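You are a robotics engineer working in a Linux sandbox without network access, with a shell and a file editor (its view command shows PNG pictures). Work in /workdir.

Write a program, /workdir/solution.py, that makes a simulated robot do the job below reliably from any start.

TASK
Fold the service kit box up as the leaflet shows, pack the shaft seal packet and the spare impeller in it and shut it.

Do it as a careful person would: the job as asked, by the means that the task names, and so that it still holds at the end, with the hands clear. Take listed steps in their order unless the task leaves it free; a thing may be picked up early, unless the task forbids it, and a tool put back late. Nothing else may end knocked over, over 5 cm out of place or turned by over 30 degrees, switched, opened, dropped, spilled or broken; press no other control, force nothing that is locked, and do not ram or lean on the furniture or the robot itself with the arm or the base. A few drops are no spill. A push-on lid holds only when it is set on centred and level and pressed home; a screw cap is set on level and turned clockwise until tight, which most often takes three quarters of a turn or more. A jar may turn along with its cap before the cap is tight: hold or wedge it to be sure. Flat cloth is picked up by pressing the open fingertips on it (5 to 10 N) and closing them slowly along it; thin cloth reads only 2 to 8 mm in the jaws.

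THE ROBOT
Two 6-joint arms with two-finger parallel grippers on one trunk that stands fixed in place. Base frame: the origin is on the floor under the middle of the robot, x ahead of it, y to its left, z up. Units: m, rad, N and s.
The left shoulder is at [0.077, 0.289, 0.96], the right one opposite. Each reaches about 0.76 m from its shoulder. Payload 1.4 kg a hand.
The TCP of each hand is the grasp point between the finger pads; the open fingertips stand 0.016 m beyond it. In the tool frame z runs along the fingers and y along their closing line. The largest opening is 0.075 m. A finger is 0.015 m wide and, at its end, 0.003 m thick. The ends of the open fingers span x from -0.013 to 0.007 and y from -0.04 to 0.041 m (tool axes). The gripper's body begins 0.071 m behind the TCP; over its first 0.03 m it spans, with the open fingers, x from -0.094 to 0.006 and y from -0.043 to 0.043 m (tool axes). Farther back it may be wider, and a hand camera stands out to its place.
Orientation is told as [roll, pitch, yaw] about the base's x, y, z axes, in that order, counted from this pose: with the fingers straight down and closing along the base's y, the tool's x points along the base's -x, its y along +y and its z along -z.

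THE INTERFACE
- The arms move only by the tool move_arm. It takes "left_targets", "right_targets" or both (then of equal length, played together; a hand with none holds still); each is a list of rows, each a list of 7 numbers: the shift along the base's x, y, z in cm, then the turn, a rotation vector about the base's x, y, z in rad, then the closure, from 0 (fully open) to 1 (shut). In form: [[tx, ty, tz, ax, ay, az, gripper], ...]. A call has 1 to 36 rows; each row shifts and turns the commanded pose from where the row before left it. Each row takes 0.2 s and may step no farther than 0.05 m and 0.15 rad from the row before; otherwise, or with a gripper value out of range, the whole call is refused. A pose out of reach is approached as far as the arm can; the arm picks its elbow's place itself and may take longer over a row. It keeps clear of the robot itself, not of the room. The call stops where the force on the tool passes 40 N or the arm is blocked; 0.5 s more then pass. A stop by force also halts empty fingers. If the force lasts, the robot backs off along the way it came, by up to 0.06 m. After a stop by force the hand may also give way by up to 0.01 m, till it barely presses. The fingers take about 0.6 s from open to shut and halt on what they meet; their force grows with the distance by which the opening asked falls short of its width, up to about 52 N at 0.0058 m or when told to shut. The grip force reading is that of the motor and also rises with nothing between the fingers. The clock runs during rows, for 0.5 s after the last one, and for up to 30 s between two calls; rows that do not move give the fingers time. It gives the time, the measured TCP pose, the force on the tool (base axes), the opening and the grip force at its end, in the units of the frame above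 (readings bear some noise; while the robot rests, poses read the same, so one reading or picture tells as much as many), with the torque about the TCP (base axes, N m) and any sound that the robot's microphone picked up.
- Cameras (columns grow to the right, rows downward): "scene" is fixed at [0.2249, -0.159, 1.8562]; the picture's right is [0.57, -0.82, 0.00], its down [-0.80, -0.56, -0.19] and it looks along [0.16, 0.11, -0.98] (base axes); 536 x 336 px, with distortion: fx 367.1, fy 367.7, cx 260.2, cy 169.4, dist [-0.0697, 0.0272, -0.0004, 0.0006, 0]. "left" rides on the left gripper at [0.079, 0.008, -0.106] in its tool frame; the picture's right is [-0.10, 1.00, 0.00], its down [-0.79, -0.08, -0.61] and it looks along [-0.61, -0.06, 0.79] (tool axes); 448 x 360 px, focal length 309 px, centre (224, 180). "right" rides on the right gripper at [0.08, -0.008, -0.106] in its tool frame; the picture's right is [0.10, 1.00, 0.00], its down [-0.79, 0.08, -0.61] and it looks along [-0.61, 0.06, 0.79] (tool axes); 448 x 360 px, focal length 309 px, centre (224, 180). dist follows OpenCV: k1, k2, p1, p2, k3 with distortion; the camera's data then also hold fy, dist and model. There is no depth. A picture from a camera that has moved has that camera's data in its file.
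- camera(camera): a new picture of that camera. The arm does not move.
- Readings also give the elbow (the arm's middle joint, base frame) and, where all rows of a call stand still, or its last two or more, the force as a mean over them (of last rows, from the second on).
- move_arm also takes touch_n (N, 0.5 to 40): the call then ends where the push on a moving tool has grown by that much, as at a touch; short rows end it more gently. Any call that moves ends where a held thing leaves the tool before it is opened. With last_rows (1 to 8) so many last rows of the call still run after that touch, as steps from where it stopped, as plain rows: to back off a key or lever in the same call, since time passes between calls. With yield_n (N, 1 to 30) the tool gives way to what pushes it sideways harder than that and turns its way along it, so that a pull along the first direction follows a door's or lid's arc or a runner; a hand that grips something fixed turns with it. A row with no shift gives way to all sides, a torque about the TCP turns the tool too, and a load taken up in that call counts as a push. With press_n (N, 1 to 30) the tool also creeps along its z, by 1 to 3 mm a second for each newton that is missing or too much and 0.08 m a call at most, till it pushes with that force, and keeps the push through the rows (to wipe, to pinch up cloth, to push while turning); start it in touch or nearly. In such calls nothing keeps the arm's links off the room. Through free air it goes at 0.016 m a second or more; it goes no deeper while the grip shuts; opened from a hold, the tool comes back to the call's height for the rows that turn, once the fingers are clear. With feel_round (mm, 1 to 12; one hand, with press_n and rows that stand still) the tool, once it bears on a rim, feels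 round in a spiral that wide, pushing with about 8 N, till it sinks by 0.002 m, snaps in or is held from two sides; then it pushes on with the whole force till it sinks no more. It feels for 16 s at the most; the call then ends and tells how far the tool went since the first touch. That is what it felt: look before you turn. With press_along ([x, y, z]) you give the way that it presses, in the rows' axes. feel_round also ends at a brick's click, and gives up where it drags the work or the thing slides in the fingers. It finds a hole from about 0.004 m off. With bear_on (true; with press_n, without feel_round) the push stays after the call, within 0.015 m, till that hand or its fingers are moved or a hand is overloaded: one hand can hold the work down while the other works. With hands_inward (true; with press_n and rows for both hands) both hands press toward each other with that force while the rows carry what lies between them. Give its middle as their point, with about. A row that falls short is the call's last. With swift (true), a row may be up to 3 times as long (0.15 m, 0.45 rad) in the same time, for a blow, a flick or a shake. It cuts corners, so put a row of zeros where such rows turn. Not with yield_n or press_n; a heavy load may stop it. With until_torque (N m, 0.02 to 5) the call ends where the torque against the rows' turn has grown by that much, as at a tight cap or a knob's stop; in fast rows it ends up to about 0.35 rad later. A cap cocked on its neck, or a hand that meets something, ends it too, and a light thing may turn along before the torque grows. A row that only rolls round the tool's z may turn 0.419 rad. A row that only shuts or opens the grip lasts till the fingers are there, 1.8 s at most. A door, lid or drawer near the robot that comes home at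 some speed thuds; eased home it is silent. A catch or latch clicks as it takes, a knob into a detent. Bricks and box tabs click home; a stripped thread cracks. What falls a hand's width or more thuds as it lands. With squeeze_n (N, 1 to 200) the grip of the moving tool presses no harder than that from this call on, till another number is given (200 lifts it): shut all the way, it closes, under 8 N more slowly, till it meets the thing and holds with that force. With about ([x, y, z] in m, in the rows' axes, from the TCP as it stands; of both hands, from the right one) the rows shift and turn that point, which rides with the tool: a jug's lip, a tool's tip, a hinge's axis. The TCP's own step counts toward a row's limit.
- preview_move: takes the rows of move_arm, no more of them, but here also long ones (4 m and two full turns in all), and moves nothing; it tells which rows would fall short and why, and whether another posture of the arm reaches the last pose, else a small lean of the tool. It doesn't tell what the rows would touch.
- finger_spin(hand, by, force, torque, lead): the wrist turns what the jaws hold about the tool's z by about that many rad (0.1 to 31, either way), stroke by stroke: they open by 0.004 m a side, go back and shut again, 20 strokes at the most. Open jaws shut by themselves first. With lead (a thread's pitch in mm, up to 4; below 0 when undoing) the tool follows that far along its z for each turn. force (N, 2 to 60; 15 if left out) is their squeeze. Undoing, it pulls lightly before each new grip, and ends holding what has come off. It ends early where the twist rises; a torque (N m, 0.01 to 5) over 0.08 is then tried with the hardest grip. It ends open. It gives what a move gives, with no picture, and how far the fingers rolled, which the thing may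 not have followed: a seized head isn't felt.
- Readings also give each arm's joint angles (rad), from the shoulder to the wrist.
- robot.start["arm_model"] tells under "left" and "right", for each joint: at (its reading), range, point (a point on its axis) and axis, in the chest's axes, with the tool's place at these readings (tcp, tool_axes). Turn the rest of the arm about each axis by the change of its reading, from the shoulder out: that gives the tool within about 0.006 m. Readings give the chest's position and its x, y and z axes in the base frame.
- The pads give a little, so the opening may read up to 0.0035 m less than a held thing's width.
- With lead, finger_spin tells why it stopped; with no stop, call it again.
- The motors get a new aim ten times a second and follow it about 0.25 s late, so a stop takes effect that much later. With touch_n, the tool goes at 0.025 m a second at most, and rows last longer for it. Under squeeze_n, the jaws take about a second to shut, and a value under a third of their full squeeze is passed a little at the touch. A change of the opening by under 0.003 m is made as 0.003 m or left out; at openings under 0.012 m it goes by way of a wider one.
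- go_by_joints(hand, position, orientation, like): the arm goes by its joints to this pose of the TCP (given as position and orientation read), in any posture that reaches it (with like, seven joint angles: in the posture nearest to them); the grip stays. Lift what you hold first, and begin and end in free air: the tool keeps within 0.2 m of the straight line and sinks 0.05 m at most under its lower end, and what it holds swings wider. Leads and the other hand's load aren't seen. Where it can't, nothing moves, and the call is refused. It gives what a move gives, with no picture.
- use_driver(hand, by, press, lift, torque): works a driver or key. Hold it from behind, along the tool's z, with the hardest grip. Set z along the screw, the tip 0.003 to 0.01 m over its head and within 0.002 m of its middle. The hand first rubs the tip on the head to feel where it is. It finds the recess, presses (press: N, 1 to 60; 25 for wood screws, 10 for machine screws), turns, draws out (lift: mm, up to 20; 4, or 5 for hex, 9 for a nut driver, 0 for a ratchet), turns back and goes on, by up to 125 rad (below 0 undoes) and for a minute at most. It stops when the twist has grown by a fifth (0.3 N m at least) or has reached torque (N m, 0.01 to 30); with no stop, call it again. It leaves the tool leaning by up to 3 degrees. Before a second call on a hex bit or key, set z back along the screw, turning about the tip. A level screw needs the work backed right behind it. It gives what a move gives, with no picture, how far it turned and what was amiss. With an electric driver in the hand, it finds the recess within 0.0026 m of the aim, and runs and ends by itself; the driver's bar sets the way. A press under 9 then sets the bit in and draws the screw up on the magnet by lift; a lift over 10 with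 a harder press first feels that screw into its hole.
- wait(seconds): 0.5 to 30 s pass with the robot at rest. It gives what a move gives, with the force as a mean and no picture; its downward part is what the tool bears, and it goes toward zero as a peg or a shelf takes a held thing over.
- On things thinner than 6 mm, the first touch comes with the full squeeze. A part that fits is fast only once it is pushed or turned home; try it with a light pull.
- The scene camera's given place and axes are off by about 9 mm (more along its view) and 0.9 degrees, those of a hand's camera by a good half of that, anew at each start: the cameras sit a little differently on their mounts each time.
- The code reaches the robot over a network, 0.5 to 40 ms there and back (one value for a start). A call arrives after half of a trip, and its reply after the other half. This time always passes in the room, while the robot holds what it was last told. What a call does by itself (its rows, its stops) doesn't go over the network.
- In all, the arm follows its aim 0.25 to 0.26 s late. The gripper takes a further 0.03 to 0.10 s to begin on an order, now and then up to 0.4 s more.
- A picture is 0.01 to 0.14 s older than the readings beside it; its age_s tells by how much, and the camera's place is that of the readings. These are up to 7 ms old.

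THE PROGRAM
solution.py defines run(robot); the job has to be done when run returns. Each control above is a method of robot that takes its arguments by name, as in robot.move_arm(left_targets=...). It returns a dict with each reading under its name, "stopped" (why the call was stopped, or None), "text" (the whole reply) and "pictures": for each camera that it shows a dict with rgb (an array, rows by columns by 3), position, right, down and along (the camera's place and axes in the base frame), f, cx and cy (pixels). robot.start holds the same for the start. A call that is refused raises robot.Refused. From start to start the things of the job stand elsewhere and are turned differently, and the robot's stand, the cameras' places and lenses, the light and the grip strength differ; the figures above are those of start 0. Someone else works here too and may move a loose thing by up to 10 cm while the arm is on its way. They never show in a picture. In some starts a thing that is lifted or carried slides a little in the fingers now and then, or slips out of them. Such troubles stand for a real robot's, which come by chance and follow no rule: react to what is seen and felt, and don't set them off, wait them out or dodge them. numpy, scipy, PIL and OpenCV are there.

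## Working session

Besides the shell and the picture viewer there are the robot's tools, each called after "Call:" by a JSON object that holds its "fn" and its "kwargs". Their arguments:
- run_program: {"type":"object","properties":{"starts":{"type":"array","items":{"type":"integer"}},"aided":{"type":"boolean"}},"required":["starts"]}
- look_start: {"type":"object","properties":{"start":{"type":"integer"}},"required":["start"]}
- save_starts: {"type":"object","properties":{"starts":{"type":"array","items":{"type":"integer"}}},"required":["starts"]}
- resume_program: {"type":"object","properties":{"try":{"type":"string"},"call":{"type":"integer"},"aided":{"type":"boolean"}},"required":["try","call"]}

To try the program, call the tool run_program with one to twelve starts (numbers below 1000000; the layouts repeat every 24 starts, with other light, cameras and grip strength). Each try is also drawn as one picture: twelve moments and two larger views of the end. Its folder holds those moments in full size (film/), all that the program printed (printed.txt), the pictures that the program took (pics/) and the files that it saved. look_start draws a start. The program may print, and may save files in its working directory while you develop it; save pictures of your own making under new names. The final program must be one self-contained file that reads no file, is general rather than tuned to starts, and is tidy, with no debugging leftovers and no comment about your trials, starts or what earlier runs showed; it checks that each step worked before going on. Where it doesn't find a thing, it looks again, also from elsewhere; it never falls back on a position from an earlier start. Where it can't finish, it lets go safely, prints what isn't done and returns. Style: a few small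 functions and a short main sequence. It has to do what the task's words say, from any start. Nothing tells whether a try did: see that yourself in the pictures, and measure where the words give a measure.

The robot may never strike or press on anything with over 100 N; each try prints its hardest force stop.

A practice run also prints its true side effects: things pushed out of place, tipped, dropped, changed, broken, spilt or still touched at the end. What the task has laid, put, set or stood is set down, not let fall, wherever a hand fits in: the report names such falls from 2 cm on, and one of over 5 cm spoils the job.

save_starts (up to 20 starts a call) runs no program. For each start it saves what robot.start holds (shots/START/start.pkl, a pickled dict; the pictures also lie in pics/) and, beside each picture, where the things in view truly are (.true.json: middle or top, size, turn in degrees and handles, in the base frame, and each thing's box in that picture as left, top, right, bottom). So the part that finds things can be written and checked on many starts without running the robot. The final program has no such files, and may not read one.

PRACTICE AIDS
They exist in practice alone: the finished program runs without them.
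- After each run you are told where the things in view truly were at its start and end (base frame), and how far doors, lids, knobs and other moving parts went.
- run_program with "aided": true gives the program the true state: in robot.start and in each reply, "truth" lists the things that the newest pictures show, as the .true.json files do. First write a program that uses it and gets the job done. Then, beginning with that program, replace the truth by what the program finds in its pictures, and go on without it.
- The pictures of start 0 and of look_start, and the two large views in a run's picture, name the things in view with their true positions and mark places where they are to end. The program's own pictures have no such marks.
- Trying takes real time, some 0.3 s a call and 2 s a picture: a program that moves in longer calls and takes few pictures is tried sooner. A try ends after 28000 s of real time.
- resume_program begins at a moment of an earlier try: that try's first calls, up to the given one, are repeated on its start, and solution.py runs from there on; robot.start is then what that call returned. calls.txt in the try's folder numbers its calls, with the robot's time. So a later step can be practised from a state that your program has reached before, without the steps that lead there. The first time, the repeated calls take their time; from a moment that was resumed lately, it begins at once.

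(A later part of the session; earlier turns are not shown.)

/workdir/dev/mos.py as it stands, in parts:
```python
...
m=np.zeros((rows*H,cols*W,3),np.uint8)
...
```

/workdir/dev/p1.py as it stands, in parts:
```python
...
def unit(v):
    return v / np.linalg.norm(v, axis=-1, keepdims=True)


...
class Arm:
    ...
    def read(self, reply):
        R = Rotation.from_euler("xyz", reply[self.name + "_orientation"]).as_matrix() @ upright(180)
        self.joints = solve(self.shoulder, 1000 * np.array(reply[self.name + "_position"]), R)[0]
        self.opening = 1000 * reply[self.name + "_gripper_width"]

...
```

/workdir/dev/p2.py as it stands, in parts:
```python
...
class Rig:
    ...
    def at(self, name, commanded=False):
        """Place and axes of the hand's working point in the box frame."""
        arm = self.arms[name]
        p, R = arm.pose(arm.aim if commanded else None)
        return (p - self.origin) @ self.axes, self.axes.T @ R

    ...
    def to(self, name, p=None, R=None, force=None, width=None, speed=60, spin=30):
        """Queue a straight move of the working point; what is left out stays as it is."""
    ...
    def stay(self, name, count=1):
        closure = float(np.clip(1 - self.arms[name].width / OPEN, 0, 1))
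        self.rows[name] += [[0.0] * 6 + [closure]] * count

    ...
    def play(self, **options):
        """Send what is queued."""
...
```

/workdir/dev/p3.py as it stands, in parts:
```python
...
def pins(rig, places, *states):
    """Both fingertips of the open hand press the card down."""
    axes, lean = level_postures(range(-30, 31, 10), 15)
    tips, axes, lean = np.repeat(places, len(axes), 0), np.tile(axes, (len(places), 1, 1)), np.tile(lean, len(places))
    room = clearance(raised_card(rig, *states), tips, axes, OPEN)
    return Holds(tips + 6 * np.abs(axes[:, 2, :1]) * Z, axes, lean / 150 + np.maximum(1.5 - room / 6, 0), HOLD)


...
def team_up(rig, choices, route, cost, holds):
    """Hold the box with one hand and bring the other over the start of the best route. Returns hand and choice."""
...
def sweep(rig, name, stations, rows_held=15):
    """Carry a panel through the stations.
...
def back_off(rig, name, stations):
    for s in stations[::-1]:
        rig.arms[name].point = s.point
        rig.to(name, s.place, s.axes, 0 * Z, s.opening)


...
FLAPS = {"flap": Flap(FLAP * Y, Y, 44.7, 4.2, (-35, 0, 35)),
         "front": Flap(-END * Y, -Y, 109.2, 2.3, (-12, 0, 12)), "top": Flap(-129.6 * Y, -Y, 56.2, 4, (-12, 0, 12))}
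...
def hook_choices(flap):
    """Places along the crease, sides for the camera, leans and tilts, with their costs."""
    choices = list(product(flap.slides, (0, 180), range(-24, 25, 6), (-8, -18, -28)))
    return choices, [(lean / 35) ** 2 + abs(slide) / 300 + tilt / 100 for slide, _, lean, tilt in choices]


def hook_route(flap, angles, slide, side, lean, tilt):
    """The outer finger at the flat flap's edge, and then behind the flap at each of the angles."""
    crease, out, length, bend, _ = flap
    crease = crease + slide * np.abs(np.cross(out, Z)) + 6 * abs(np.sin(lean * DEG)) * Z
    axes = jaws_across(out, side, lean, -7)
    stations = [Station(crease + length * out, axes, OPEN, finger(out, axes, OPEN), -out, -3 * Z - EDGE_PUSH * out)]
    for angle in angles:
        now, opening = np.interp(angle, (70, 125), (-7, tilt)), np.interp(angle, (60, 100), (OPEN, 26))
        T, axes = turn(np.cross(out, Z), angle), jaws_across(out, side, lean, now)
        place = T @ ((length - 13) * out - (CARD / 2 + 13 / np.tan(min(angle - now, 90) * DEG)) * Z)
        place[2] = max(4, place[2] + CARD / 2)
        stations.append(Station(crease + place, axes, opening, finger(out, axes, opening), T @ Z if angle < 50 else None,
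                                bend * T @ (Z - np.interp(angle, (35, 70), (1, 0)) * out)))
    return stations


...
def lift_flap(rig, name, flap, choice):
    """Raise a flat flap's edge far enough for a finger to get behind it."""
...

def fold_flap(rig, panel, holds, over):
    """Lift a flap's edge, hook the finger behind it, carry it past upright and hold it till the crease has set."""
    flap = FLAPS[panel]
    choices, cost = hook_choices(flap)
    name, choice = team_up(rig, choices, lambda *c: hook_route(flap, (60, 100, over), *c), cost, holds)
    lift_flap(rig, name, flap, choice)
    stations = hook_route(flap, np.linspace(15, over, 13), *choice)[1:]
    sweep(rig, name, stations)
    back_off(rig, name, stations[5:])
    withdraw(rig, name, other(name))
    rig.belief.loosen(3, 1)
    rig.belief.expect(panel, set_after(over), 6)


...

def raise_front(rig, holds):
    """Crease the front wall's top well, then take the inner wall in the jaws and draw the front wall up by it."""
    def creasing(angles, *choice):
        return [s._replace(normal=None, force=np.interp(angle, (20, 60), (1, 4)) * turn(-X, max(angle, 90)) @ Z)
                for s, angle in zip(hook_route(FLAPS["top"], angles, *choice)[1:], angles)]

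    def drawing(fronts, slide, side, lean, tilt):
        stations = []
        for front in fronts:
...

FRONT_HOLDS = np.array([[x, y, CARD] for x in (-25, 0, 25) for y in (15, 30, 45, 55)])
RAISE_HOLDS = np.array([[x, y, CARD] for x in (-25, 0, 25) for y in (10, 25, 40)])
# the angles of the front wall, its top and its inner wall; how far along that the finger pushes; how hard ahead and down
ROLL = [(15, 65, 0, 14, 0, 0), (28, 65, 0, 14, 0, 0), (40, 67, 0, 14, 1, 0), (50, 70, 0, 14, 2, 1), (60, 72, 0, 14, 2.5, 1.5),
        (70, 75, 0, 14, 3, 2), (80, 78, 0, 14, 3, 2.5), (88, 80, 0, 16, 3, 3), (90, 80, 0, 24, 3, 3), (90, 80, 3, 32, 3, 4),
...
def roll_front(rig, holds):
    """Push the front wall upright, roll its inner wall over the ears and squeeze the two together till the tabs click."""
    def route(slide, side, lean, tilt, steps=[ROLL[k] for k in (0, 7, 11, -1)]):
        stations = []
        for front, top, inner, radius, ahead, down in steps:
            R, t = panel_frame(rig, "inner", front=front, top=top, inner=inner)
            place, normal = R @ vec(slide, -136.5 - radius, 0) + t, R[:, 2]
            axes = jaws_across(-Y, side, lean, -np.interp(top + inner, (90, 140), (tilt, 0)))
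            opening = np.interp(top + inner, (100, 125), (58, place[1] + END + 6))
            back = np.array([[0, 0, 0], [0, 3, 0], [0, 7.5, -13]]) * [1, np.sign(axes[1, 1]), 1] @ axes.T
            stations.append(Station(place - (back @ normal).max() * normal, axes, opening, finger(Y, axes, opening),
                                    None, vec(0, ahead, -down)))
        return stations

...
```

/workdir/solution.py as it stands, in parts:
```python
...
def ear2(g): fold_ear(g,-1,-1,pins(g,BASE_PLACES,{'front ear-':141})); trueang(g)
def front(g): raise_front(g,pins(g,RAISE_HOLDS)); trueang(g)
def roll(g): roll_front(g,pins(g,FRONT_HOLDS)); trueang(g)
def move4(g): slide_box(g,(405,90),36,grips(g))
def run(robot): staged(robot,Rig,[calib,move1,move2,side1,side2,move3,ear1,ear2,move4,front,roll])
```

```bash
cd /workdir; cat runs/073_start21/log.txt | cut -c1-150 | tail -75
```

```text
resume (np.float64(0.000500000000000056), '/workdir/dev/ck/069_start21_move4.key')
right [ 1.2  0.8 25.6] (0, 0, 12, -28) hold [ 0. 40.  6.] [ 1.3 -4.8 -8.7] [-2.2  8.4 -5. ]
160 hold 0.95 l:-4,45,3 P1,-0,-20 w74.9 g0 box[402  99 741] 36 t0 fe-=81 s-=84 be-=-7 s+=82 fe+=86
look 0.98
163 at edge r:2,-181,1 P-0,5,-4 w75.0 g2
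165 lifted r:1,-135,66 P-1,4,-0 w74.9 g1 in=13 tp=53 fr=14
166 released r:0,-196,4 P0,-0,-1 w74.6 g0 in=-0 tp=26 fr=1
167 swept [   0.  -179.4    5.2] [0. 0. 0.] r:-0,-182,2 P0,0,0 w74.6 g0
168 swept [   0.  -176.7    7.2] [ 0.  -0.3  0.4] r:-0,-174,4 P-0,1,0 w74.7 g0
169 swept [   0.  -172.2   18.7] [-0.  -0.6  0.8] r:0,-169,15 P-0,2,1 w74.7 g1 in=2 tp=30 fr=6
170 swept [   0.  -166.4   27.8] [-0.  -1.1  0.9] r:0,-161,27 P-0,2,1 w74.7 g1 in=4 tp=36 fr=9
171 swept [   0.  -159.4   34.9] [-0.1 -1.6  0.9] r:0,-153,35 P-0,2,2 w74.7 g1 in=6 tp=41 fr=11
172 swept [   0.  -151.6   40.3] [-0.1 -2.1  0.9] r:0,-147,41 P0,2,0 w67.1 g2 in=7 tp=44 fr=14
173 swept [   0.  -142.5   44. ] [-0.1 -2.2  1. ] r:0,-140,43 P-0,2,2 w55.6 g1 in=9 tp=48
174 swept [   0.  -134.6   45.7] [-0.1 -2.3  0.7] r:0,-134,48 P1,2,-1 w44.1 g1 fr=18
175 swept [   0.  -127.6   45.9] [-0.1 -1.9  0.4] r:0,-133,48 P0,2,0 w32.8 g1
176 swept [   0.  -120.6   45. ] [-0.1 -0.7  0.5] r:0,-133,45 P0,4,-0 w26.3 g2 tp=50 fr=17
177 swept [   0.  -113.9   43. ] [-0.2  0.7  0.6] r:0,-130,42 P0,5,-0 w26.4 g2 tp=54
178 swept [   0.  -107.5   39.9] [-0.2  2.   0.7] r:1,-122,39 P1,6,-1 w26.4 g2 tp=75 fr=14
179 swept [   0.  -101.8   35.9] [-0.2  2.7  1.3] r:1,-117,29 P-0,7,-2 w25.7 g4 in=6 tp=102 fr=3
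180 swept [   0.  -101.8   35.9] [-0.2  2.6  1.4] r:1,-116,29 P-0,8,-1 w26.0 g6 tp=104
181 swept [   0.  -101.8   35.9] [-0.2  2.6  1.5] r:1,-116,29 P-0,8,-1 w26.0 g6
182 held r:1,-116,29 P-0,8,-1 w26.1 g6
183 gripped r:-1,-131,26 P-0,-0,0 w2.3 g25 tp=74 fr=6
184 swept [   0.  -132.1   29.8] [0. 0. 0.] r:-1,-131,26 P-0,-0,0 w2.3 g26
185 swept [   0.  -131.7   36.1] [-0.  -0.2  0.3] r:0,-129,34 P-0,-0,3 w2.3 g25 in=3 tp=68 fr=13
186 swept [   0.  -130.6   42.4] [-0.1 -0.5  0.6] r:0,-127,40 P-0,-0,4 w2.3 g25 in=2 tp=64 fr=19
187 swept [   0.  -128.7   48.5] [-0.1 -0.8  1.1] r:0,-125,44 P-1,-0,5 w2.3 g25 tp=59 fr=24
188 swept [   0.  -126.1   54.3] [-0.1 -1.2  1.5] r:0,-122,51 P-0,-0,4 w2.3 g25 in=0 tp=53 fr=32
189 swept [   0.  -121.7   59.8] [-0.1 -1.5  2.2] r:0,-119,54 P-0,-0,5 w2.3 g26 tp=51 fr=36
190 swept [   0.  -116.    64.8] [-0.1 -1.6  2.5] r:0,-113,61 P-0,-0,6 w2.3 g25 tp=48 fr=43
191 swept [   0.  -109.8   69.3] [-0.1 -1.4  2.7] r:0,-109,64 P-1,0,7 w2.3 g26 fr=47
192 swept [   0. -103.   73.] [-0.1 -1.4  2.7] r:-0,-101,70 P-1,1,6 w2.3 g26 fe-=83 s-=83 in=-2 tp=42 fr=56 bk=2
193 swept [   0. -103.   73.] [-0.1 -1.4  2.6] r:-0,-101,71 P-0,1,5 w2.3 g25
194 swept [   0. -103.   73.] [-0.1 -1.5  2.6] r:-0,-101,71 P-0,1,5 w2.3 g26
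195 held r:-0,-101,71 P-0,1,5 w2.3 g26
200 == front box[403  98 741] 36 t0 fe-=81 s-=83 in=1 tp=56 fr=30 be-=-7 bk=0 s+=82 fe+=85 | est[407.7  87.3 744.5  35.6] s-=83 s+=82 fe-=81 fe+=85 be
right [ 1.2  0.8 16.7] (-15, 0, 12, 20) hold [ 0. 55.  6.] [ 1.3 -4.8 -8.7] [-2.2  8.4 -5. ]
203 hold 0.99 l:-4,60,3 P0,0,-19 w75.0 g0
look 0.98
206 swept [ -15.  -138.    34.6] [0. 0. 0.] r:-15,-136,35 P0,-0,-0 w58.8 g0
207 swept [ -15.  -126.6   47.5] [ 0.2 -0.   0.5] r:-17,-127,43 P-0,0,-0 w58.8 g0
208 swept [ -15.  -114.8   56.7] [0.3 0.  1. ] r:-16,-115,53 P0,1,0 w58.6 g0 tp=62 fr=42
209 swept [ -15.  -103.2   61.9] [ 0.4 -0.   1.3] r:-15,-103,60 P0,2,0 w58.6 g0 tp=69 fr=51
210 swept [-15.  -91.3  64.9] [ 0.3 -0.1  1.5] r:-15,-91,63 P0,2,0 w58.6 g0 fe-=83 tp=76 fr=58
211 swept [-15.  -78.9  65.2] [ 0.2 -0.4  1.5] r:-14,-75,65 P-0,2,-0 w58.6 g0 s-=81 in=4 tp=89 fr=60
212 swept [-15. -67.  63.] [ 0.1 -0.6  1.3] r:-14,-65,65 P0,2,-2 w58.6 g0 fe-=93 fr=68 fe+=92
213 swept [-15.  -56.4  60.7] [ 0.  -0.8  1. ] r:-14,-54,63 P-0,2,-2 w58.6 g0 fe-=106 s-=83 tp=88 fr=78 s+=83 fe+=104
214 swept [-15.  -46.4  61.3] [-0.  -1.   0.9] r:-14,-44,62 P-0,2,-2 w58.8 g0 fe-=112 s-=85 fr=83 s+=85 fe+=110
215 swept [-15.  -38.2  61.1] [-0.  -1.1  1. ] r:-15,-37,60 P-0,2,-3 w58.8 g0 fe-=115 s-=86 tp=86 fr=86 s+=86 fe+=115
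216 swept [-15.  -30.8  57. ] [-0.  -1.1  1. ] r:-15,-31,57 P0,2,-4 w58.8 g0 fe-=121 s-=89 fr=91 s+=89 fe+=121
217 swept [-15.  -29.9  51. ] [-0.  -1.   0.6] r:-15,-31,55 P1,2,-8 w58.8 g1 in=6 tp=85
218 swept [-15.  -30.7  46.2] [ 0.  -1.  -0.2] r:-15,-31,53 P1,1,-11 w55.9 g1 fe-=122 s-=91 in=8 s+=91 fe+=122
219 swept [-15.  -32.3  40.9] [ 0.1 -1.1 -1.5] r:-16,-31,51 P1,2,-13 w53.0 g0 fe-=121 tp=87 fe+=120
220 swept [-15.  -34.7  35.8] [ 0.1 -1.1 -2.8] r:-16,-32,50 P2,0,-16 w50.2 g1
221 swept [-15.  -37.3  31.7] [ 0.1 -0.8 -2.9] r:-16,-33,50 P2,-0,-17 w46.4 g1 in=9
222 swept [-15.  -40.4  27.9] [ 0.1 -0.8 -2.9] r:-16,-33,50 P3,0,-20 w44.3 g12 in=10 tp=86
223 swept [-15.  -40.4  27.9] [ 0.1 -0.7 -2.9] r:-16,-33,50 P3,0,-20 w44.3 g12
224 swept [-15.  -40.4  27.9] [ 0.1 -0.7 -2.9] r:-16,-33,50 P3,0,-20 w44.3 g11 fe-=120 in=12
225 held r:-16,-33,50 P3,0,-19 w44.2 g11 tp=84 fe+=119
227 pinched r:-16,-33,50 P3,0,-19 w44.1 g10 fe-=118 in=14 fe+=118
229 pinched r:-16,-34,49 P3,0,-19 w42.6 g22 in=15 tp=83
231 pinched r:-11,-49,54 P3,1,-18 w0.0 g24 fe-=99 s-=89 in=0 tp=92 fr=89 s+=90 fe+=107
236 == roll box[403  98 741] 36 t0 fe-=83 s-=84 in=4 tp=61 fr=52 be-=-7 s+=82 fe+=86 | est[407.5  87.9 744.8  35.8] s-=84 s+=82 fe-=83 fe+=86 be-=-7 f
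```

```bash
cd /workdir; ls runs/073_start21 runs/073_start21/film runs/073_start21/pics; cat dev/mos.py; cat dev/exp_over.py | head -100
```

```text
runs/073_start21:
calls.txt
film
film.png
log.txt
pics
pics.pkl
printed.txt
solution.py

runs/073_start21/film:
00_338s.png
01_360s.png
02_360s.png
03_383s.png
04_404s.png
05_412s.png
06_412s.png
07_434s.png
08_458s.png
09_469s.png
10_469s.png
11_470s.png

runs/073_start21/pics:
199_left.json
199_left.png
202_right.json
202_right.png
242_scene.json
242_scene.png
245_left.json
245_left.png
248_right.json
248_right.png
271_right.json
271_right.png
273_right.json
273_right.png
276_right.json
276_right.png
280_scene.json
280_scene.png
import sys,cv2,numpy as np,glob,os
# usage: mos.py out cols scale [rot] files...
out=sys.argv[1]; cols=int(sys.argv[2]); sc=float(sys.argv[3]); fs=sys.argv[4:]
rot=False
if fs[0]=='rot': rot=True; fs=fs[1:]
ims=[]
for f in fs:
    im=cv2.imread(f)
    if rot and ('left' in os.path.basename(f) or 'right' in os.path.basename(f)): im=im[::-1,::-1].copy()
    im=cv2.resize(im,None,fx=sc,fy=sc,interpolation=cv2.INTER_CUBIC if sc>1 else cv2.INTER_AREA)
    cv2.putText(im,os.path.basename(f)[:-4],(3,14),0,0.5,(0,255,255),1)
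    ims.append(im)
H=max(i.shape[0] for i in ims); W=max(i.shape[1] for i in ims)
rows=(len(ims)+cols-1)//cols
m=np.zeros((rows*H,cols*W,3),np.uint8)
for k,i in enumerate(ims): m[k//cols*H:k//cols*H+i.shape[0],k%cols*W:k%cols*W+i.shape[1]]=i
cv2.imwrite(out,m)
import sys; sys.path.insert(0,'/workdir/dev')
from p2 import *
from devkit import *
def truebox(g):
    c,yaw=g.robot.box(); g.belief.x[:2]=c[:2]; g.belief.x[3]=yaw; g.use_box_frame()
def calib(g):
    truebox(g)
    for h in HANDS:
        home=g.at(h); calibrate(g,h); print(g.arms[h].cal[:10]/DEG,g.arms[h].cal[10:13])
        g.travel(h,*home); g.play()
def pusher(g,h,p,lean):
    d=(g.origin+g.axes@p-g.arms[h].shoulder)@g.axes; az=np.arctan2(d[1],d[0])/DEG
    return leaning(az,lean)@upright(az+180)
def drag(g):
    P={'left':vec(0,150,3),'right':vec(-40,-120,3)}
    d=(vec(420,100,0)-g.origin*[1,1,0])@g.axes; dy=35-g.belief.x[3]; T=turn(Z,dy)
    for h,p in P.items(): g.travel(h,p+60*Z,pusher(g,h,p,25),width=0)
    g.play()
    for h,p in P.items(): g.to(h,p+10*Z); g.to(h,p,speed=25); g.to(h,force=-7*Z); g.stay(h)
    g.play(); show(g,'down','lr'); p0={h:g.at(h)[0] for h in P}
    n=12
    for k in range(1,n+1):
        for h,p in P.items():
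            q=turn(Z,dy*k/n)@p+d*k/n
            g.to(h,q,force=-7*Z+2.5*unit(q-g.at(h,True)[0])*(k<n),speed=200)
    g.play(); show(g,'dragged','lr'); p1={h:g.at(h)[0] for h in P}
    for h in P: g.to(h,force=0*Z); g.to(h,g.at(h,True)[0]+90*Z,speed=100,width=75); g.stay(h)
    g.play()
    u,v=p0['left']-p0['right'],p1['left']-p1['right']; an=(np.arctan2(v[1],v[0])-np.arctan2(u[1],u[0]))/DEG
    g.belief.x[:2]+=(g.axes@(p1['left']-turn(Z,an)@p0['left']))[:2]; g.belief.x[3]+=an; g.belief.loosen(6,3); show(g,'guess','',1); print(g.look('right'),g.look('left'))
    g.travel('right',vec(-250,-200,200),pusher(g,'right',vec(-250,-200,200),10)); g.play()
def wall(g,m,h='left',cs=90,lean=0):
    a=g.arms[h]; name='side'+'+-'[m<0]
    H=lambda t: turn(-m*Y,t)@turn(X,lean)@upright(cs)
    a.point=TIP
    g.travel(h,vec(m*107,0,80),H(-4),width=75); g.stay(h); g.play(); print(g.look(h))
    inner=-m*np.sign(H(0)[0,1])
    for k in range(4):
        a.point=vec(0,inner*37.5,16)
        g.to(h,vec(m*73,0,14),H(-4)); g.to(h,vec(m*73,0,3),speed=25); g.to(h,force=-18*Z); g.play(); show(g,'down',h[0])
        g.to(h,width=0); g.stay(h,5); g.play(squeeze_n=12); show(g,'sq',h[0])
        if k: g.picture(h)
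        if a.opening<15: break
        a.point=vec(0,inner*a.opening/2,16)
        g.to(h,R=H(14),spin=20); g.play(); show(g,'half',h[0])
        g.to(h,R=H(33),spin=20); g.play(); show(g,'turned',h[0])
        g.to(h,force=0*Z); g.to(h,g.at(h,True)[0]+8*Z,width=75); g.stay(h,2); g.play(); show(g,'open',h[0])
        a.point=TIP; g.to(h,vec(m*107,0,70),H(-4)); g.stay(h); g.play(); g.belief.loosen(5,1); g.belief.expect(name,g.robot.ang(name),2); print(g.look(h)); show(g,'look','',1)
    a.point=TIP
    g.to(h,force=-6*Z); g.stay(h,3); g.play(squeeze_n=40); show(g,'clamp',h[0])
    for t in(5,12,19):
        g.to(h,R=H(t),spin=20); g.stay(h); g.play(); show(g,f't{t} '+str(logm(g.at(h)[1]@H(0).T)/DEG),h[0])
    g.to(h,force=0*Z); g.to(h,R=H(0)); g.to(h,width=40); g.stay(h,2); g.to(h,g.at(h,True)[0]+75*Z); g.stay(h); g.play(); show(g,'off',h[0])
    g.belief.loosen(8,2); g.belief.expect(name,g.robot.ang(name),2); print(g.look(h))
def wall1(g): wall(g,-1)
def over(g):
    a=g.arms['right']; a.point=TIP
    g.travel('left',vec(30,60,70),leaning(-50,25)@upright(130),width=0); g.to('left',vec(30,60,12)); g.to('left',vec(30,60,3),speed=25); g.to('left',force=-12*Z); g.play(); show(g,'hold','l')
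    R=leaning(0,38)@upright(180)
    g.travel('right',vec(-165,-45,60),R,width=0); g.stay('right'); g.play(); g.belief.loosen(2,1); print(g.look('right'))
    arc=lambda t,r: vec(-86.5-r*np.cos(t*DEG)-4*np.sin(t*DEG),-45,1.5+r*np.sin(t*DEG)-4*np.cos(t*DEG))
    g.to('right',vec(-150,-45,10)); g.to('right',vec(-133,-45,12)); g.play(); show(g,'under','r')
    for top,hold in((90,0),(90,10),(110,0),(130,0),(150,0),(170,0)):
        for t in np.arange(40,top+1,10): g.to('right',arc(t,44))
        g.stay('right',2); g.play(); show(g,f'top{top}','r'); g.picture('right')
        if hold: g.robot.wait(seconds=hold)
        for t in np.arange(top,39,-10): g.to('right',arc(t,44))
        g.play(); show(g,'back','')
    g.robot.wait(seconds=20); show(g,'later')
def over2(g):
    R=leaning(0,38)@upright(180)
    arc=lambda t,r: vec(-86.5-r*np.cos(t*DEG)-4*np.sin(t*DEG),-40,1.5+r*np.sin(t*DEG)-4*np.cos(t*DEG))
    g.travel('left',vec(30,60,70),leaning(-50,25)@upright(130),width=0); g.to('left',vec(30,60,12)); g.to('left',vec(30,60,3),speed=25); g.to('left',force=-14*Z); g.play(); show(g,'hold','l')
    g.travel('right',vec(-165,-45,60),R,width=0); g.stay('right'); g.play(); g.belief.loosen(2,1); print(g.look('right'))
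    g.to('right',vec(-150,-45,10)); g.to('right',vec(-136,-45,12)); g.play(); show(g,'under','r')
    for top,hold in((70,0),(70,0),(70,25),(100,0),(100,0),(100,0),(100,25),(100,25),(115,0),(115,0),(115,25),(115,0)):
        for t in np.arange(40,top+1,5): g.to('right',arc(t,49),speed=80)
        g.stay('right',2); g.play(); show(g,f'top{top} {hold}','r')
        if hold: g.robot.wait(seconds=hold); show(g,'held')
        for t in np.arange(top,39,-10): g.to('right',arc(t,49))
        g.to('right',vec(-145,-45,12)); g.stay('right',2)
        g.play(); show(g,'back','')
def over3(g):
    R=leaning(0,30)@upright(180)
    arc=lambda t,r: vec(-86.5-r*np.cos(t*DEG)-4*np.sin(t*DEG),-40,1.5+r*np.sin(t*DEG)-4*np.cos(t*DEG))
    tan=lambda t: vec(np.sin(t*DEG),0,np.cos(t*DEG))
    g.travel('left',vec(40,70,70),leaning(-80,25)@upright(100),width=0); g.to('left',vec(40,70,12)); g.to('left',vec(40,70,3),speed=25); g.to('left',force=-16*Z); g.play(); show(g,'hold','l')
    g.travel('right',vec(-165,-45,60),R,width=0); g.stay('right'); g.play(); g.belief.loosen(2,1); print(g.look('right'))
    g.to('right',vec(-150,-45,10)); g.to('right',vec(-132,-45,14)); g.play(); show(g,'under','r')
    for t in np.arange(40,181,10):
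        g.to('right',arc(t,45),force=min(1+t/30,5)*tan(t),speed=80); g.stay('right')
        g.play(); show(g,f't{t} {arc(t,45)}','r')
        if t%30==0: g.picture('right')
    g.robot.wait(seconds=8); show(g,'held')
    for t in np.arange(170,59,-10): g.to('right',arc(t,47),force=0*Z)
    g.to('right',vec(-145,-45,22)); g.stay('right',2)
    g.play(); show(g,'back',''); g.picture('right')
def run(robot): staged(robot,Rig,[calib,drag,wall1,over3])
```

```bash
cd /workdir; grep -l "top100\|top150\|t180" runs/*/printed.txt runs/*/log.txt 2>/dev/null; for f in $(grep -l "top100\|top150\|t180" runs/*/printed.txt runs/*/log.txt 2>/dev/null); do echo $f; grep -v "^ *!" $f | cut -c1-170 | tail -32; done
```

```text
runs/024_start21/log.txt
runs/026_start21/log.txt
runs/027_start21/log.txt
runs/024_start21/log.txt
resume (np.float64(0.0003000000000000294), '/workdir/dev/ck/023_start21_wall1.key')
[72 145s] hold l:[30.6 61.3  3.6] P[  0.7  -0.4 -14.4] w0.0 g12.8 box[432  99 741] 32 t0 s-=33
0.8317757009345794
[75 149s] under r:[-136.1  -44.4    8.8] P[ 0.4 -0.2 -0. ] w0.0 g45.5 box[432  99 741] 32 t0 s-=30
[76 151s] top90 r:[-108.2  -45.4   37. ] P[ 4.7  0.3 -3.7] w0.0 g45.6 box[433  99 741] 32 t0 s-=71
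[78 153s] back box[433  99 741] 32 t0 s-=43
[79 155s] top90 r:[-107.5  -45.8   37.9] P[ 4.1  0.2 -3.4] w0.0 g45.6 box[433  99 741] 32 t0 s-=71
[82 168s] back box[433 100 741] 32 t0 s-=44
[83 170s] top110 r:[-88.5 -45.8  34.7] P[ 1.8 -0.  -0.2] w0.0 g45.3 box[434 100 741] 32 t0 s-=92
[85 172s] back box[434 100 741] 32 t0 s-=46
[86 175s] top130 r:[-85.1 -46.4  22. ] P[ 2.9 -0.1 -0.1] w0.0 g45.2 box[435  99 741] 33 t0 s-=98
[88 178s] back box[436  99 741] 33 t0 s-=51
[89 181s] top150 r:[-76.7 -47.2  11.5] P[ 4.2  0.2 -1.6] w0.0 g45.2 box[442 101 741] 36 t0 s-=100
[91 184s] back box[443 101 741] 36 t0 s-=55
[92 188s] top170 r:[-64.9 -48.6   4.5] P[ 5.1  0.7 -3.9] w0.0 g45.5 box[452 105 741] 41 t0 s-=101
[94 191s] back box[452 105 741] 41 t0 s-=57
[95 212s] later box[452 105 741] 41 t0 s-=57
[96 213s] == over box[452 105 741] 41 t0 s-=57 | est[438.   84.7 741.3  31.1] s-=32
runs/026_start21/log.txt
[72 145s] hold l:[30.4 61.7  3.3] P[  0.6  -0.3 -16.1] w0.0 g12.8 box[432  99 741] 32 t0 s-=33
0.8256880733944955
[75 149s] under r:[-135.2  -43.7   11.5] P[ 0.5 -0.1 -0.7] w0.0 g45.5 box[432  99 741] 32 t0 s-=33
[76 152s] top70 0 r:[-123.8  -42.8   35.1] P[ 2.4  0.2 -0.5] w0.0 g45.3 box[432  99 741] 32 t0 s-=49
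[77 154s] back box[432  99 741] 32 t0 s-=33
[78 157s] top70 0 r:[-123.6  -42.7   35.7] P[ 2.3  0.2 -0.5] w0.0 g45.6 box[432  99 741] 32 t0 s-=50
[79 159s] back box[432  99 741] 32 t0 s-=33
[80 162s] top70 25 r:[-123.7  -43.6   34.8] P[ 2.5  0.4 -0.8] w0.0 g45.2 box[433  99 741] 32 t0 s-=49
[81 187s] held box[433 100 741] 32 t0 s-=50
[82 189s] back box[433 100 741] 32 t0 s-=33
[83 193s] top100 0 r:[-101.4  -42.9   45.2] P[ 6.3  0.8 -6.1] w0.0 g45.4 box[434 100 741] 32 t0 s-=76
[84 196s] back box[434 100 741] 32 t0 s-=37
[85 200s] top100 0 r:[-94.7 -41.   44.3] P[ 3.1  0.2 -2.5] w0.0 g44.9 box[434 100 741] 32 t0 s-=84
[86 203s] back box[434 100 741] 32 t0 s-=40
[87 207s] top100 0 r:[-93.9 -40.4  44.5] P[ 2.5  0.  -2. ] w0.0 g45.5 box[434 100 741] 32 t0 s-=84
[88 210s] back box[434 100 741] 32 t0 s-=43
[89 213s] top100 25 r:[-94.2 -39.9  45.2] P[ 3.  -0.  -2.5] w0.0 g45.3 box[434 100 741] 32 t0 s-=84
[90 239s] held box[435 100 741] 33 t0 s-=84
[91 242s] back box[435 100 741] 33 t0 s-=49
[92 245s] top100 25 r:[-92.8 -39.8  44.8] P[ 2.5 -0.1 -2.2] w0.0 g45.4 box[435 100 741] 33 t0 s-=84
[93 271s] held box[435 100 741] 33 t0 s-=85
[94 274s] back box[435 100 741] 33 t0 s-=49
[95 278s] top115 0 r:[-84.9 -40.5  37.9] P[ 1.6 -0.2  0.1] w0.0 g45.4 box[435 100 741] 33 t0 s-=94
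[96 281s] back box[436 100 741] 33 t0 s-=52
[97 286s] top115 0 r:[-84.3 -41.1  38.2] P[ 2.1 -0.  -0.7] w0.0 g44.6 box[436 100 741] 33 t0 s-=95
[98 289s] back box[436 100 741] 33 t0 s-=53
[99 293s] top115 25 r:[-84.  -41.2  38.9] P[ 2.1 -0.  -0.8] w0.0 g45.1 box[436 100 741] 33 t0 s-=95
[100 319s] held box[437 100 741] 33 t0 s-=95
[101 322s] back box[437 100 741] 33 t0 s-=55
[102 326s] top115 0 r:[-67.8 -39.3  54.3] P[ 2.2  0.2 -4.2] w0.0 g45.9 box[437 100 741] 33 t0 s-=104
[103 329s] back box[437 100 741] 33 t0 s-=45
[104 330s] == over2 box[437 100 741] 33 t0 s-=45 | est[437.8  84.8 741.2  31.1] s-=32
runs/027_start21/log.txt
resume (np.float64(0.0003000000000000294), '/workdir/dev/ck/023_start21_wall1.key')
[72 144s] hold l:[40.3 72.4  3. ] P[  0.4  -0.7 -19.4] w0.0 g12.8 box[432  99 741] 32 t0 s-=33
0.9468085106382979
[75 149s] under r:[-138.9  -45.    10. ] P[ 0.3 -0.3  0.6] w0.0 g45.8 box[432  99 741] 32 t0 s-=31
[76 150s] t40 [-123.5  -40.    27.4] r:[-124.3  -43.3   27. ] P[1.5 0.6 2.2] w0.0 g45.5 box[432  99 741] 32 t0 s-=54
[77 151s] t50 [-118.5  -40.    33.4] r:[-117.   -42.9   34.1] P[1.8 0.6 2.1] w0.0 g45.6 box[432  99 742] 32 t0 s-=62
[78 152s] t60 [-112.5  -40.    38.5] r:[-109.8  -42.9   40.7] P[2.7 0.7 0.8] w0.0 g45.3 box[432  99 744] 32 t2 s-=70 bk=2 be+=2
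[80 153s] t70 [-105.6  -40.    42.4] r:[-101.9  -42.8   43.6] P[2.9 0.6 0.7] w0.0 g45.8 box[433  99 744] 32 t2 s-=79 bk=2 be+=2
[81 154s] t80 [-98.3 -40.   45.1] r:[-93.5 -43.2  44.7] P[2.9 0.6 1. ] w0.0 g45.4 box[433  99 744] 32 t2 s-=88 bk=2 be+=2
[82 155s] t90 [-90.5 -40.   46.5] r:[-84.5 -42.1  46.9] P[3.2 0.5 0.3] w0.0 g44.8 box[433  99 741] 32 t0 s-=97 be+=2
[84 156s] t100 [-82.6 -40.   46.5] r:[-71.4 -38.4  52.4] P[ 3.  0. -1.] w0.0 g45.8 box[433  99 741] 32 t0 s-=106 be+=2
[85 157s] t110 [-74.9 -40.   45.2] r:[-62.4 -38.1  50.8] P[ 2.8 -0.  -1.4] w0.0 g45.1 box[433  99 741] 32 t0 s-=115 be+=2
[86 158s] t120 [-67.5 -40.   42.5] r:[-54.7 -38.2  46.5] P[ 2.4 -0.1 -1.5] w0.0 g45.1 box[433  99 741] 32 t0 s-=124 be+=2
[88 158s] t130 [-60.6 -40.   38.5] r:[-49.7 -38.1  42.2] P[ 1.5 -0.2 -1.7] w0.0 g44.9 box[433  99 741] 32 t0 s-=132 be+=2
[89 159s] t140 [-54.6 -40.   33.5] r:[-46.2 -38.1  38.8] P[ 2.5 -0.  -4.2] w0.0 g45.2 box[433  99 741] 32 t0 fe-=-4 s-=136 be-=-4 be+=2
[90 160s] t150 [-49.5 -40.   27.5] r:[-44.  -38.1  35.8] P[ 3.5  0.2 -7. ] w0.0 g45.4 box[433  99 741] 32 t0 fe-=-12 s-=140 be-=-12 be+=2
[92 161s] t160 [-45.6 -40.   20.6] r:[-41.5 -38.2  31.8] P[ 4.6  0.6 -9.9] w0.0 g44.8 box[433  99 741] 32 t0 fe-=-22 s-=145 be-=-22 be+=2
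[93 162s] t170 [-42.9 -40.   13.3] r:[-39.9 -37.7  29. ] P[  5.7   0.8 -13.1] w0.0 g45.4 box[433  99 741] 32 t0 fe-=-32 s-=148 be-=-32 be+=2
[94 163s] t180 [-41.5 -40.    5.5] r:[-37.5 -37.4  23.7] P[  5.    0.8 -13.8] w0.0 g45.5 box[433  99 741] 32 t0 fe-=-57 s-=155 be-=-56 be+=2
[96 172s] held box[433  99 741] 32 t0 fe-=-75 s-=160 be-=-75 be+=2
[97 176s] back box[433  99 741] 32 t0 fe-=-42 s-=95 be-=-42 be+=2
[99 177s] == over3 box[433  99 741] 32 t0 fe-=-42 s-=95 be-=-42 be+=2 | est[438.   85.  741.2  31.1] s-=32
```

```bash
cd /workdir; python3 dev/mos.py dev/out/m.png 3 1.0 runs/073_start21/film/0[1-6]*.png; python3 -c "
import cv2;print(cv2.imread('dev/out/m.png').shape)"
```

```text
(800, 1920, 3)
```

```bash
cd /workdir; rm dev/ck/073_* ; cp dev/p3.py dev/p3_073.py; python3 - <<'E'
s=open('dev/p3.py').read()
s=s.replace('''def fold_flap(rig, panel, holds, over):
    """Lift a flap's edge, hook the finger behind it, carry it past upright and hold it till the crease has set."""
    flap = FLAPS[panel]
    choices, cost = hook_choices(flap)
    name, choice = team_up(rig, choices, lambda *c: hook_route(flap, (60, 100, over), *c), cost, holds)
    lift_flap(rig, name, flap, choice)
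    stations = hook_route(flap, np.linspace(15, over, 13), *choice)[1:]
    sweep(rig, name, stations)
    back_off(rig, name, stations[5:])
''','''def bear_down(rig, name, station, depth):
    """Press ever harder till the finger has sunk by the given depth, and hold it there."""
    way = unit(station.force / np.linalg.norm(station.force) - Z)
    rig.to(name, force=8 * way)
    rig.stay(name, 3)
    rig.play()
    start, force, sunk = rig.at(name)[0], 8, 0
    for _ in range(25):
        force = np.clip(force + np.clip((depth - sunk) / 4, -1, 1.5), 8, 20)
        rig.to(name, start + sunk * unit(station.force), force=force * way)
        rig.stay(name)
        rig.play()
        sunk = (rig.at(name)[0] - start) @ unit(station.force)
        rig.debug(f"bear {force:.1f} {sunk:.1f}", name)
        if sunk > depth - 1:
            break
    rig.to(name, force=(force - 3) * way)
    rig.stay(name, 15)
    rig.play()
    rig.debug("held", name)


def fold_flap(rig, panel, holds, over):
    """Lift a flap's edge, hook the finger behind it, carry it past upright and hold it till the crease has set."""
    flap = FLAPS[panel]
    choices, cost = hook_choices(flap)
    name, choice = team_up(rig, choices, lambda *c: hook_route(flap, (60, 100, over), *c), cost, holds)
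    lift_flap(rig, name, flap, choice)
    if panel.startswith("side"):
        stations = hook_route(flap, np.linspace(15, 138, 13), *choice)[1:]
        sweep(rig, name, stations, 0)
        bear_down(rig, name, stations[-1], 10)
    else:
        stations = hook_route(flap, np.linspace(15, over, 15), *choice)[1:]
        sweep(rig, name, stations)
    back_off(rig, name, stations[5:])
''')
s=s.replace('''        place = T @ ((length - 13) * out - (CARD / 2 + 13 / np.tan(min(angle - now, 90) * DEG)) * Z)''',
'''        spare = np.interp(angle, (100, 135), (13, 9))
        place = T @ ((length - spare) * out - (CARD / 2 + spare / np.tan(min(angle - now, 90) * DEG)) * Z)''')
# plain raising of the front wall, as before the pre-fold
a=s.index('def raise_front'); b=s.index('FRONT_HOLDS =')
s=s[:a]+s[b:]
open('dev/p3.py','w').write(s)
E
grep -n "front" dev/p3_071.py | sed -n 1,40p; grep -n "def fold_flap" -A40 dev/p3_071.py; head -30 runs/069_start21/log.txt | cut -c1-160; grep -n "def front" runs/069_start21/solution.py; sed -n '/== move4/,/== front/p' runs/069_start21/log.txt | cut -c1-150
```

```text
310:FLAPS = {"flap": (FLAP * Y, Y, 44.7, 4.2, (-35, 0, 35)), "front": (-END * Y, -Y, 109.2, 2.3, (-15, 0, 15))}
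420:    panel = ("front" if n < 0 else "back") + " ear" + "+-"[m < 0]
446:# the angles of the front wall, its top and its inner wall; how far along that the finger pushes; how hard
453:def roll_front(rig, holds):
454:    """Raise the front wall, roll its inner wall over the ears and squeeze the two together till the tabs click."""
457:        for front, top, inner, radius, push in steps:
458:            R, t = panel_frame(rig, "inner", front=front, top=top, inner=inner)
484:    for panel in ("front", "top", "inner", "front ear+", "front ear-", "side+", "side-"):
375:def fold_flap(rig, panel, holds, over):
376-    """Lift a flap's edge, hook the finger behind it, carry it past upright and hold it till the crease has set."""
377-    crease, out, length, bend, slides = FLAPS[panel]
378-    along, angles = np.abs(np.cross(out, Z)), np.linspace(15, over, 13)
379-    choices = list(product(slides, (0, 180), range(-24, 25, 6), (-8, -18, -28)))
380-
381-    def path(slide, side, lean, tilt, angles):
382-        start = crease + slide * along + 6 * abs(np.sin(lean * DEG)) * Z
383-        tilts, openings = np.interp(angles, (40, 110), (-7, tilt)), np.interp(angles, (60, 100), (OPEN, HOOK))
384-        return [(start + length * out + up * Z, jaws_across(out, side, lean, -7), OPEN) for up in (80, 0)] + [
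385-            (start + hook_place(out, length, a, t), jaws_across(out, side, lean, t), opening)
386-            for a, t, opening in zip(angles, tilts, openings)]
387-
388-    cost = np.array([(lean / 35) ** 2 + abs(slide) / 300 + tilt / 100 for slide, _, lean, tilt in choices])
389-    forces = np.array([0 * Z, -3 * Z - EDGE_PUSH * out, -3 * out, -3 * out, -3 * Z - 2 * out])
390-    name, i = team_up(rig, *poses(out, [path(*c, vec(60, min(100, over), over)) for c in choices]), forces,
391-                      vec(OPEN, OPEN, OPEN, HOOK, HOOK), cost, holds)
392-    print(panel, choices[i])
393-    _, (edge, axes, _), *stations = path(*choices[i], angles)
394-    rig.arms[name].point = finger(out, axes, OPEN)
395-    if not any(lift_edge(rig, name, edge, out, length, bend, jaws_across(out, *choices[i][1:3], tilt))
396-               for tilt in (-7, -4, -10, -6, -3, -12)):
397-        raise Stuck("the " + panel + " could not be lifted")
398-    rig.to(name, edge + 12 * out + 5 * Z, axes)
399-    rig.play(); rig.debug("released", name)
400-    turns = [turn(np.cross(out, Z), angle) for angle in angles]
401-    sweep(rig, name, bend, [(place, axes, opening, finger(out, axes, opening), T @ Z, T @ out * np.interp(angle, (40, 90), (-bend, 0)))
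402-                           for (place, axes, opening), angle, T in zip(stations, angles, turns)])
403-    for place, axes, _ in stations[:4:-1]:
404-        rig.to(name, place, axes, force=np.zeros(3))
405-    withdraw(rig, name, other(name))
406-    rig.belief.loosen(3, 1)
407-    rig.belief.expect(panel, 0.635 * over - 6, 6)
408-
409-
410-BASE_PLACES = np.array([[x, y, CARD] for x in range(-40, 41, 20) for y in range(-60, 61, 20)])
411-LID_PLACES = np.array([[x, y, CARD] for x in (-45, -20, 0, 20, 45) for y in (170, 190, 210, 230)])
412-
413-
414-# the shut fingers up to 22 mm above their tips
415-SHUT_TIP = np.array([[x - 1.1 * up * (x < 0), y + np.sign(y) * 0.35 * up, -up] for x in (-6, 6) for y in (-3, 3) for up in (0, 22)])
resume (np.float64(0.0006999999999999784), '/workdir/dev/ck/061_start21_move2.key')
right [ 1.   0.8 16.5] z [ 1.2  2.1 -9.7] x [-0.3  9.8  2.1] hold [40. 20.  4.] [-1.7  0.4 -9.8] [-9.5  2.5  1.7]
56 hold 0.84 l:39,20,2 P0,1,-17 w75.0 g0 box[426  47 741] 54 t0
look 0.94
side- (0, 0, -12, -28)
59 at edge r:-137,-0,2 P6,1,-5 w75.0 g0
61 lifted r:-130,-1,25 P9,0,-0 w75.0 g0 s-=26
62 released r:-151,1,5 P0,-1,1 w75.0 g0 s-=9
63 swept [-134.3    0.     5.2] 3.7 r:-137,-1,4 P0,1,-1 w75.0 g0
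64 swept [-127.4    0.    16.1] 4.3 r:-133,-1,14 P6,1,-1 w75.0 g0 s-=19
65 swept [-110.9    0.    35.5] 5.5 r:-122,-1,33 P7,1,0 w75.0 g0 s-=42
66 swept [-92.6   0.   42.8] 4.1 r:-81,-2,47 P4,-0,1 w47.7 g2 s-=98
67 swept [-76.5   0.   42. ] 3.2 r:-67,-2,46 P2,-0,0 w27.8 g1 s-=116
68 swept [-62.1   0.   35.1] 2.9 r:-56,-0,38 P2,-0,-2 w27.7 g0 s-=132
69 swept [-51.4   0.   23.1] 3.8 r:-51,-0,32 P5,1,-6 w27.7 g0 fe-=-11 s-=140 be-=-11
70 swept [-51.4   0.   23.1] 4.5 r:-50,-1,31 P5,1,-7 w27.7 g0 fe-=-16 s-=142 be-=-16
71 swept [-51.4   0.   23.1] 5.1 r:-50,-1,30 P5,1,-7 w27.7 g0 fe-=-18 be-=-18
72 held r:-50,-1,30 P5,1,-7 w27.7 g0 be-=-19
76 == side1 box[427  48 741] 55 t0 fe-=-7 s-=84 be-=-7 | est[431.3  38.8 743.8  53.6] s-=84 fe-=-7 be-=-7
left [ 1.1  0.8 -0.1] z [-1.2  0.  -9.9] x [ 0. 10. -0.] hold [-40.  60.   6.] [ 5.  -0.  -8.7] [-8.7  0.  -5. ]
79 hold 0.97 r:-46,62,1 P1,0,-18 w74.7 g0
look 0.97
side+ (40, 180, 0, -28)
82 at edge l:137,39,0 P-6,-0,-2 w75.0 g0
84 lifted l:128,39,29 P-10,-0,3 w75.0 g0 s+=32
85 released l:152,39,6 P0,0,-0 w75.0 g0 s+=13
86 swept [134.3  40.    4. ] 3.7 l:137,42,3 P-1,-1,2 w75.0 g0 s+=14
87 swept [127.4  40.   14.8] 3.9 l:130,42,15 P-6,-1,3 w75.0 g0 s+=27
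88 swept [110.9  40.   34.2] 3.7 l:111,43,37 P-5,-0,0 w75.0 g0 s+=59
89 swept [92.6 40.  41.6] 3.7 l:92,43,43 P-4,-0,-1 w49.1 g2 s+=81
27:def front(g): fold_flap(g,'front',pins(g,FRONT_HOLDS),92); trueang(g)
157 == move4 box[402  99 742] 36 t0 fe-=81 s-=84 be-=-7 s+=82 fe+=86 | est[410.1  85.7 744.3  35.9] s-=84 s+=82 fe-=81 fe+=85 be-=-7
right [ 1.2  0.8 30. ] z [ 2.1  1.2 -9.7] x [-9.8  0.3 -2.1] hold [-25.  55.   3.] [  0.   0. -10.] [-7.1 -7.1  0. ]
160 hold 0.93 l:-26,58,1 P0,1,-17 w75.0 g0
look 0.98
front (0, 0, 12, -28)
163 at edge r:1,-181,2 P-0,5,-4 w75.0 g2
165 lifted r:0,-134,66 P-1,4,-1 w74.9 g1 in=13 tp=56 fr=12
166 released r:0,-197,3 P-0,-0,-0 w74.6 g0 in=-0 tp=28 fr=-0
167 swept [   0.  -178.2    5.2] 2.3 r:0,-180,2 P0,0,-0 w74.7 g0
168 swept [   0.  -171.1   29.8] 1.9 r:2,-162,29 P-0,2,1 w74.7 g0 in=4 tp=38 fr=7
169 swept [   0.  -157.8   52.2] 1.9 r:0,-149,45 P-1,2,3 w74.7 g0 in=6 tp=45 fr=13
170 swept [   0.  -138.9   69.8] 1.9 r:-0,-133,62 P-1,2,3 w74.7 g1 in=7 tp=50 fr=21
171 swept [   0.  -116.3   81.4] 2.0 r:-1,-116,77 P-0,2,1 w68.3 g1 fr=35
172 swept [  0.  -94.1  86.1] 2.3 r:-1,-96,84 P0,2,0 w52.9 g1 in=8 tp=54 fr=48
173 swept [  0.  -75.1  87.7] 1.9 r:-1,-72,89 P0,2,-1 w37.4 g0 fe-=85 s-=82 tp=49 fr=67
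174 swept [  0.  -75.1  87.7] 1.6 r:-1,-72,89 P0,2,-1 w37.4 g1
175 swept [  0.  -75.1  87.7] 1.3 r:-1,-72,89 P0,1,-1 w37.4 g0
176 held r:-1,-72,89 P0,1,-1 w37.4 g1
180 == front box[402  99 741] 36 t0 fe-=81 s-=82 in=1 tp=29 fr=36 be-=-7 s+=82 fe+=85 | est[408.2  87.9 744.6  35.4] s-=82 s+=82 fe-=81 fe+=85 be-=-7 
```

```bash
cd /workdir; python3 - <<'E'
s=open('dev/p3.py').read()
a=s.index('ROLL = ['); b=s.index('def roll_front')
s=s[:a]+'''ROLL = [(15, 25, 0, 0, 0), (28, 28, 0, 0, 0), (40, 30, 0, 1, 0), (52, 32, 0, 1.5, 0), (64, 34, 1, 2, 0), (76, 36, 2, 2, 0),
        (88, 38, 3, 2, 1), (90, 48, 4, 2, 2), (90, 60, 5, 2, 4), (90, 72, 6, 2, 5), (90, 83, 7, 2, 6), (90, 88, 12, 1, 6),
        (90, 88, 22, 1, 6), (90, 88, 32, 0, 6), (90, 88, 42, 0, 6), (90, 88, 50, 0, 6)]


'''+s[b:]
s=s.replace("for front, top, inner, radius, ahead, down in steps:","for front, top, inner, ahead, down in steps:").replace("-136.5 - radius","-176.5").replace("for k in (0, 7, 11, -1)","for k in (0, 6, 10, -1)")
s=s.replace("bear_down(rig, name, stations[-1], 10)","bear_down(rig, name, stations[-1], 8)")
s=s.replace('''    else:
        stations = hook_route(flap, np.linspace(15, over, 15), *choice)[1:]''','''    else:
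        stations = hook_route(flap, np.arange(over, 10, -11)[::-1], *choice)[1:]''')
s=s.replace("lambda *c: hook_route(flap, (60, 100, over), *c)","lambda *c: hook_route(flap, (60, min(100, over), over), *c)")
open('dev/p3.py','w').write(s)
s=open('solution.py').read()
s=s.replace("142","152").replace("def front(g): raise_front(g,pins(g,RAISE_HOLDS))","def front(g): fold_flap(g,'front',pins(g,FRONT_HOLDS),92)")
s=s.replace("move4,front,roll])","move4,front,roll][:5])")
open('solution.py','w').write(s)
E
python3 dev/dry.py 061_start21_move2 side1 side2
```

```text
right [ 1.   0.8 16.2] (0, 0, -12, -28) hold [40. 20.  4.] [-1.7  0.4 -9.8] [-9.5  2.5  1.7]
look 1
  GAP 10
== side1 2.0
left [0.9 0.4 0.7] (40, 180, 6, -28) hold [-40.  60.   6.] [ 5.  -0.  -8.7] [-8.7  0.  -5. ]
look 1
== side2 0.9
```

Call:
{"fn": "resume_program", "kwargs": {"try": "061_start21", "call": 53, "aided": true}}

```text
start 21: the program ran to its end; ended at 226 s after 71 calls; force stops 0; side effects: none; picture: runs/074_start21/film.png
truly, at the start (base frame, m): service kit box middle [0.501, 0.055, 0.741], turned 19.0 degrees; shaft seal packet middle [0.767, -0.179, 0.749], turned -83.0 degrees; service kit box inside top [0.5, 0.056, 0.743], turned 19.0 degrees; spare impeller middle [0.632, -0.221, 0.748], turned -42.0 degrees; service kit box lid flap middle [0.407, 0.334, 0.741], turned to 0.0 degrees (shut 90.0, open 0.0); service kit box left front ear middle [0.426, -0.079, 0.741], turned to -0.0 degrees (shut 90.0, open 0.0); service kit box lid middle [0.436, 0.245, 0.741], turned to 0.0 degrees (shut 90.0, open 0.0); service kit box left side middle [0.393, 0.018, 0.741], turned to -0.0 degrees (shut 90.0, open 0.0); service kit box left lid wing middle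 [0.339, 0.216, 0.741], turned to 0.0 degrees (shut 90.0, open 0.0); service kit box right lid wing middle [0.532, 0.281, 0.741], turned to 0.0 degrees (shut 90.0, open 0.0); service kit box inner wall middle [0.552, -0.1, 0.741], turned to -0.0 degrees (shut 90.0, open 0.0); service kit box wall top middle [0.543, -0.072, 0.741], turned to -0.0 degrees (shut 90.0, open 0.0); service kit box front wall middle [0.534, -0.043, 0.741], turned to -0.0 degrees (shut 90.0, open 0.0); service kit box left back ear middle [0.361, 0.116, 0.741], turned to 0.0 degrees (shut 90.0, open 0.0); service kit box back wall middle [0.468, 0.152, 0.741], turned to -0.0 degrees (shut 90.0, open 0.0); service kit box right back ear middle [0.575, 0.188, 0.741], turned to 0.0 degrees (shut 90.0, open 0.0)
truly, at the end (base frame, m): service kit box middle [0.427, 0.048, 0.741], turned 54.0 degrees; shaft seal packet middle [0.767, -0.179, 0.749], turned -83.0 degrees; service kit box inside top [0.425, 0.049, 0.743], turned 54.0 degrees; spare impeller middle [0.632, -0.221, 0.748], turned -42.0 degrees; service kit box right lid wing middle [0.32, 0.25, 0.742], turned to 0.5 degrees (shut 90.0, open 0.0); service kit box lid flap middle [0.187, 0.22, 0.742], turned to 0.3 degrees (shut 90.0, open 0.0); service kit box right back ear middle [0.399, 0.184, 0.768], turned to -11.8 degrees (shut 90.0, open 0.0); service kit box lid middle [0.263, 0.165, 0.742], turned to -0.0 degrees (shut 90.0, open 0.0); service kit box back wall middle [0.343, 0.108, 0.742], turned to 0.0 degrees (shut 90.0, open 0.0); service kit box left front ear middle [0.454, -0.088, 0.768], turned to -12.7 degrees (shut 90.0, open 0.0); service kit box left lid wing middle [0.201, 0.084, 0.742], turned to 0.4 degrees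 (shut 90.0, open 0.0); service kit box right side middle [0.478, 0.119, 0.768], turned to 86.3 degrees (shut 90.0, open 0.0); service kit box left back ear middle [0.289, 0.03, 0.768], turned to -12.7 degrees (shut 90.0, open 0.0); service kit box left side middle [0.375, -0.024, 0.768], turned to 86.9 degrees (shut 90.0, open 0.0); service kit box front wall middle [0.511, -0.013, 0.741], turned to -0.0 degrees (shut 90.0, open 0.0); service kit box wall top middle [0.535, -0.03, 0.742], turned to 0.2 degrees (shut 90.0, open 0.0)
truly, parts that move: service kit box lid flap turns from 90 (shut) to 0 (open) degrees: 0 at the start, 0 to 0.3 on the way, 0.3 at the end; service kit box left front ear turns from 90 (shut) to 0 (open) degrees: -0 at the start, -28.5 to -0 on the way, -12.7 at the end; service kit box lid turns from 90 (shut) to 0 (open) degrees: 0 at the start, -0.1 to 0 on the way, -0 at the end; service kit box left side turns from 90 (shut) to 0 (open) degrees: -0 at the start, -0 to 147.1 on the way, 86.9 at the end; service kit box left lid wing turns from 90 (shut) to 0 (open) degrees: 0 at the start, 0 to 0.4 on the way, 0.4 at the end; service kit box right lid wing turns from 90 (shut) to 0 (open) degrees: 0 at the start, 0 to 0.6 on the way, 0.5 at the end; service kit box inner wall turns from 90 (shut) to 0 (open) degrees: -0 at the start, -0 to -0 on the way, -0 at the end; service kit box wall top turns from 90 (shut) to 0 (open) degrees: -0 at the start, -0 to 0.2 on the way, 0.2 at the end
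```

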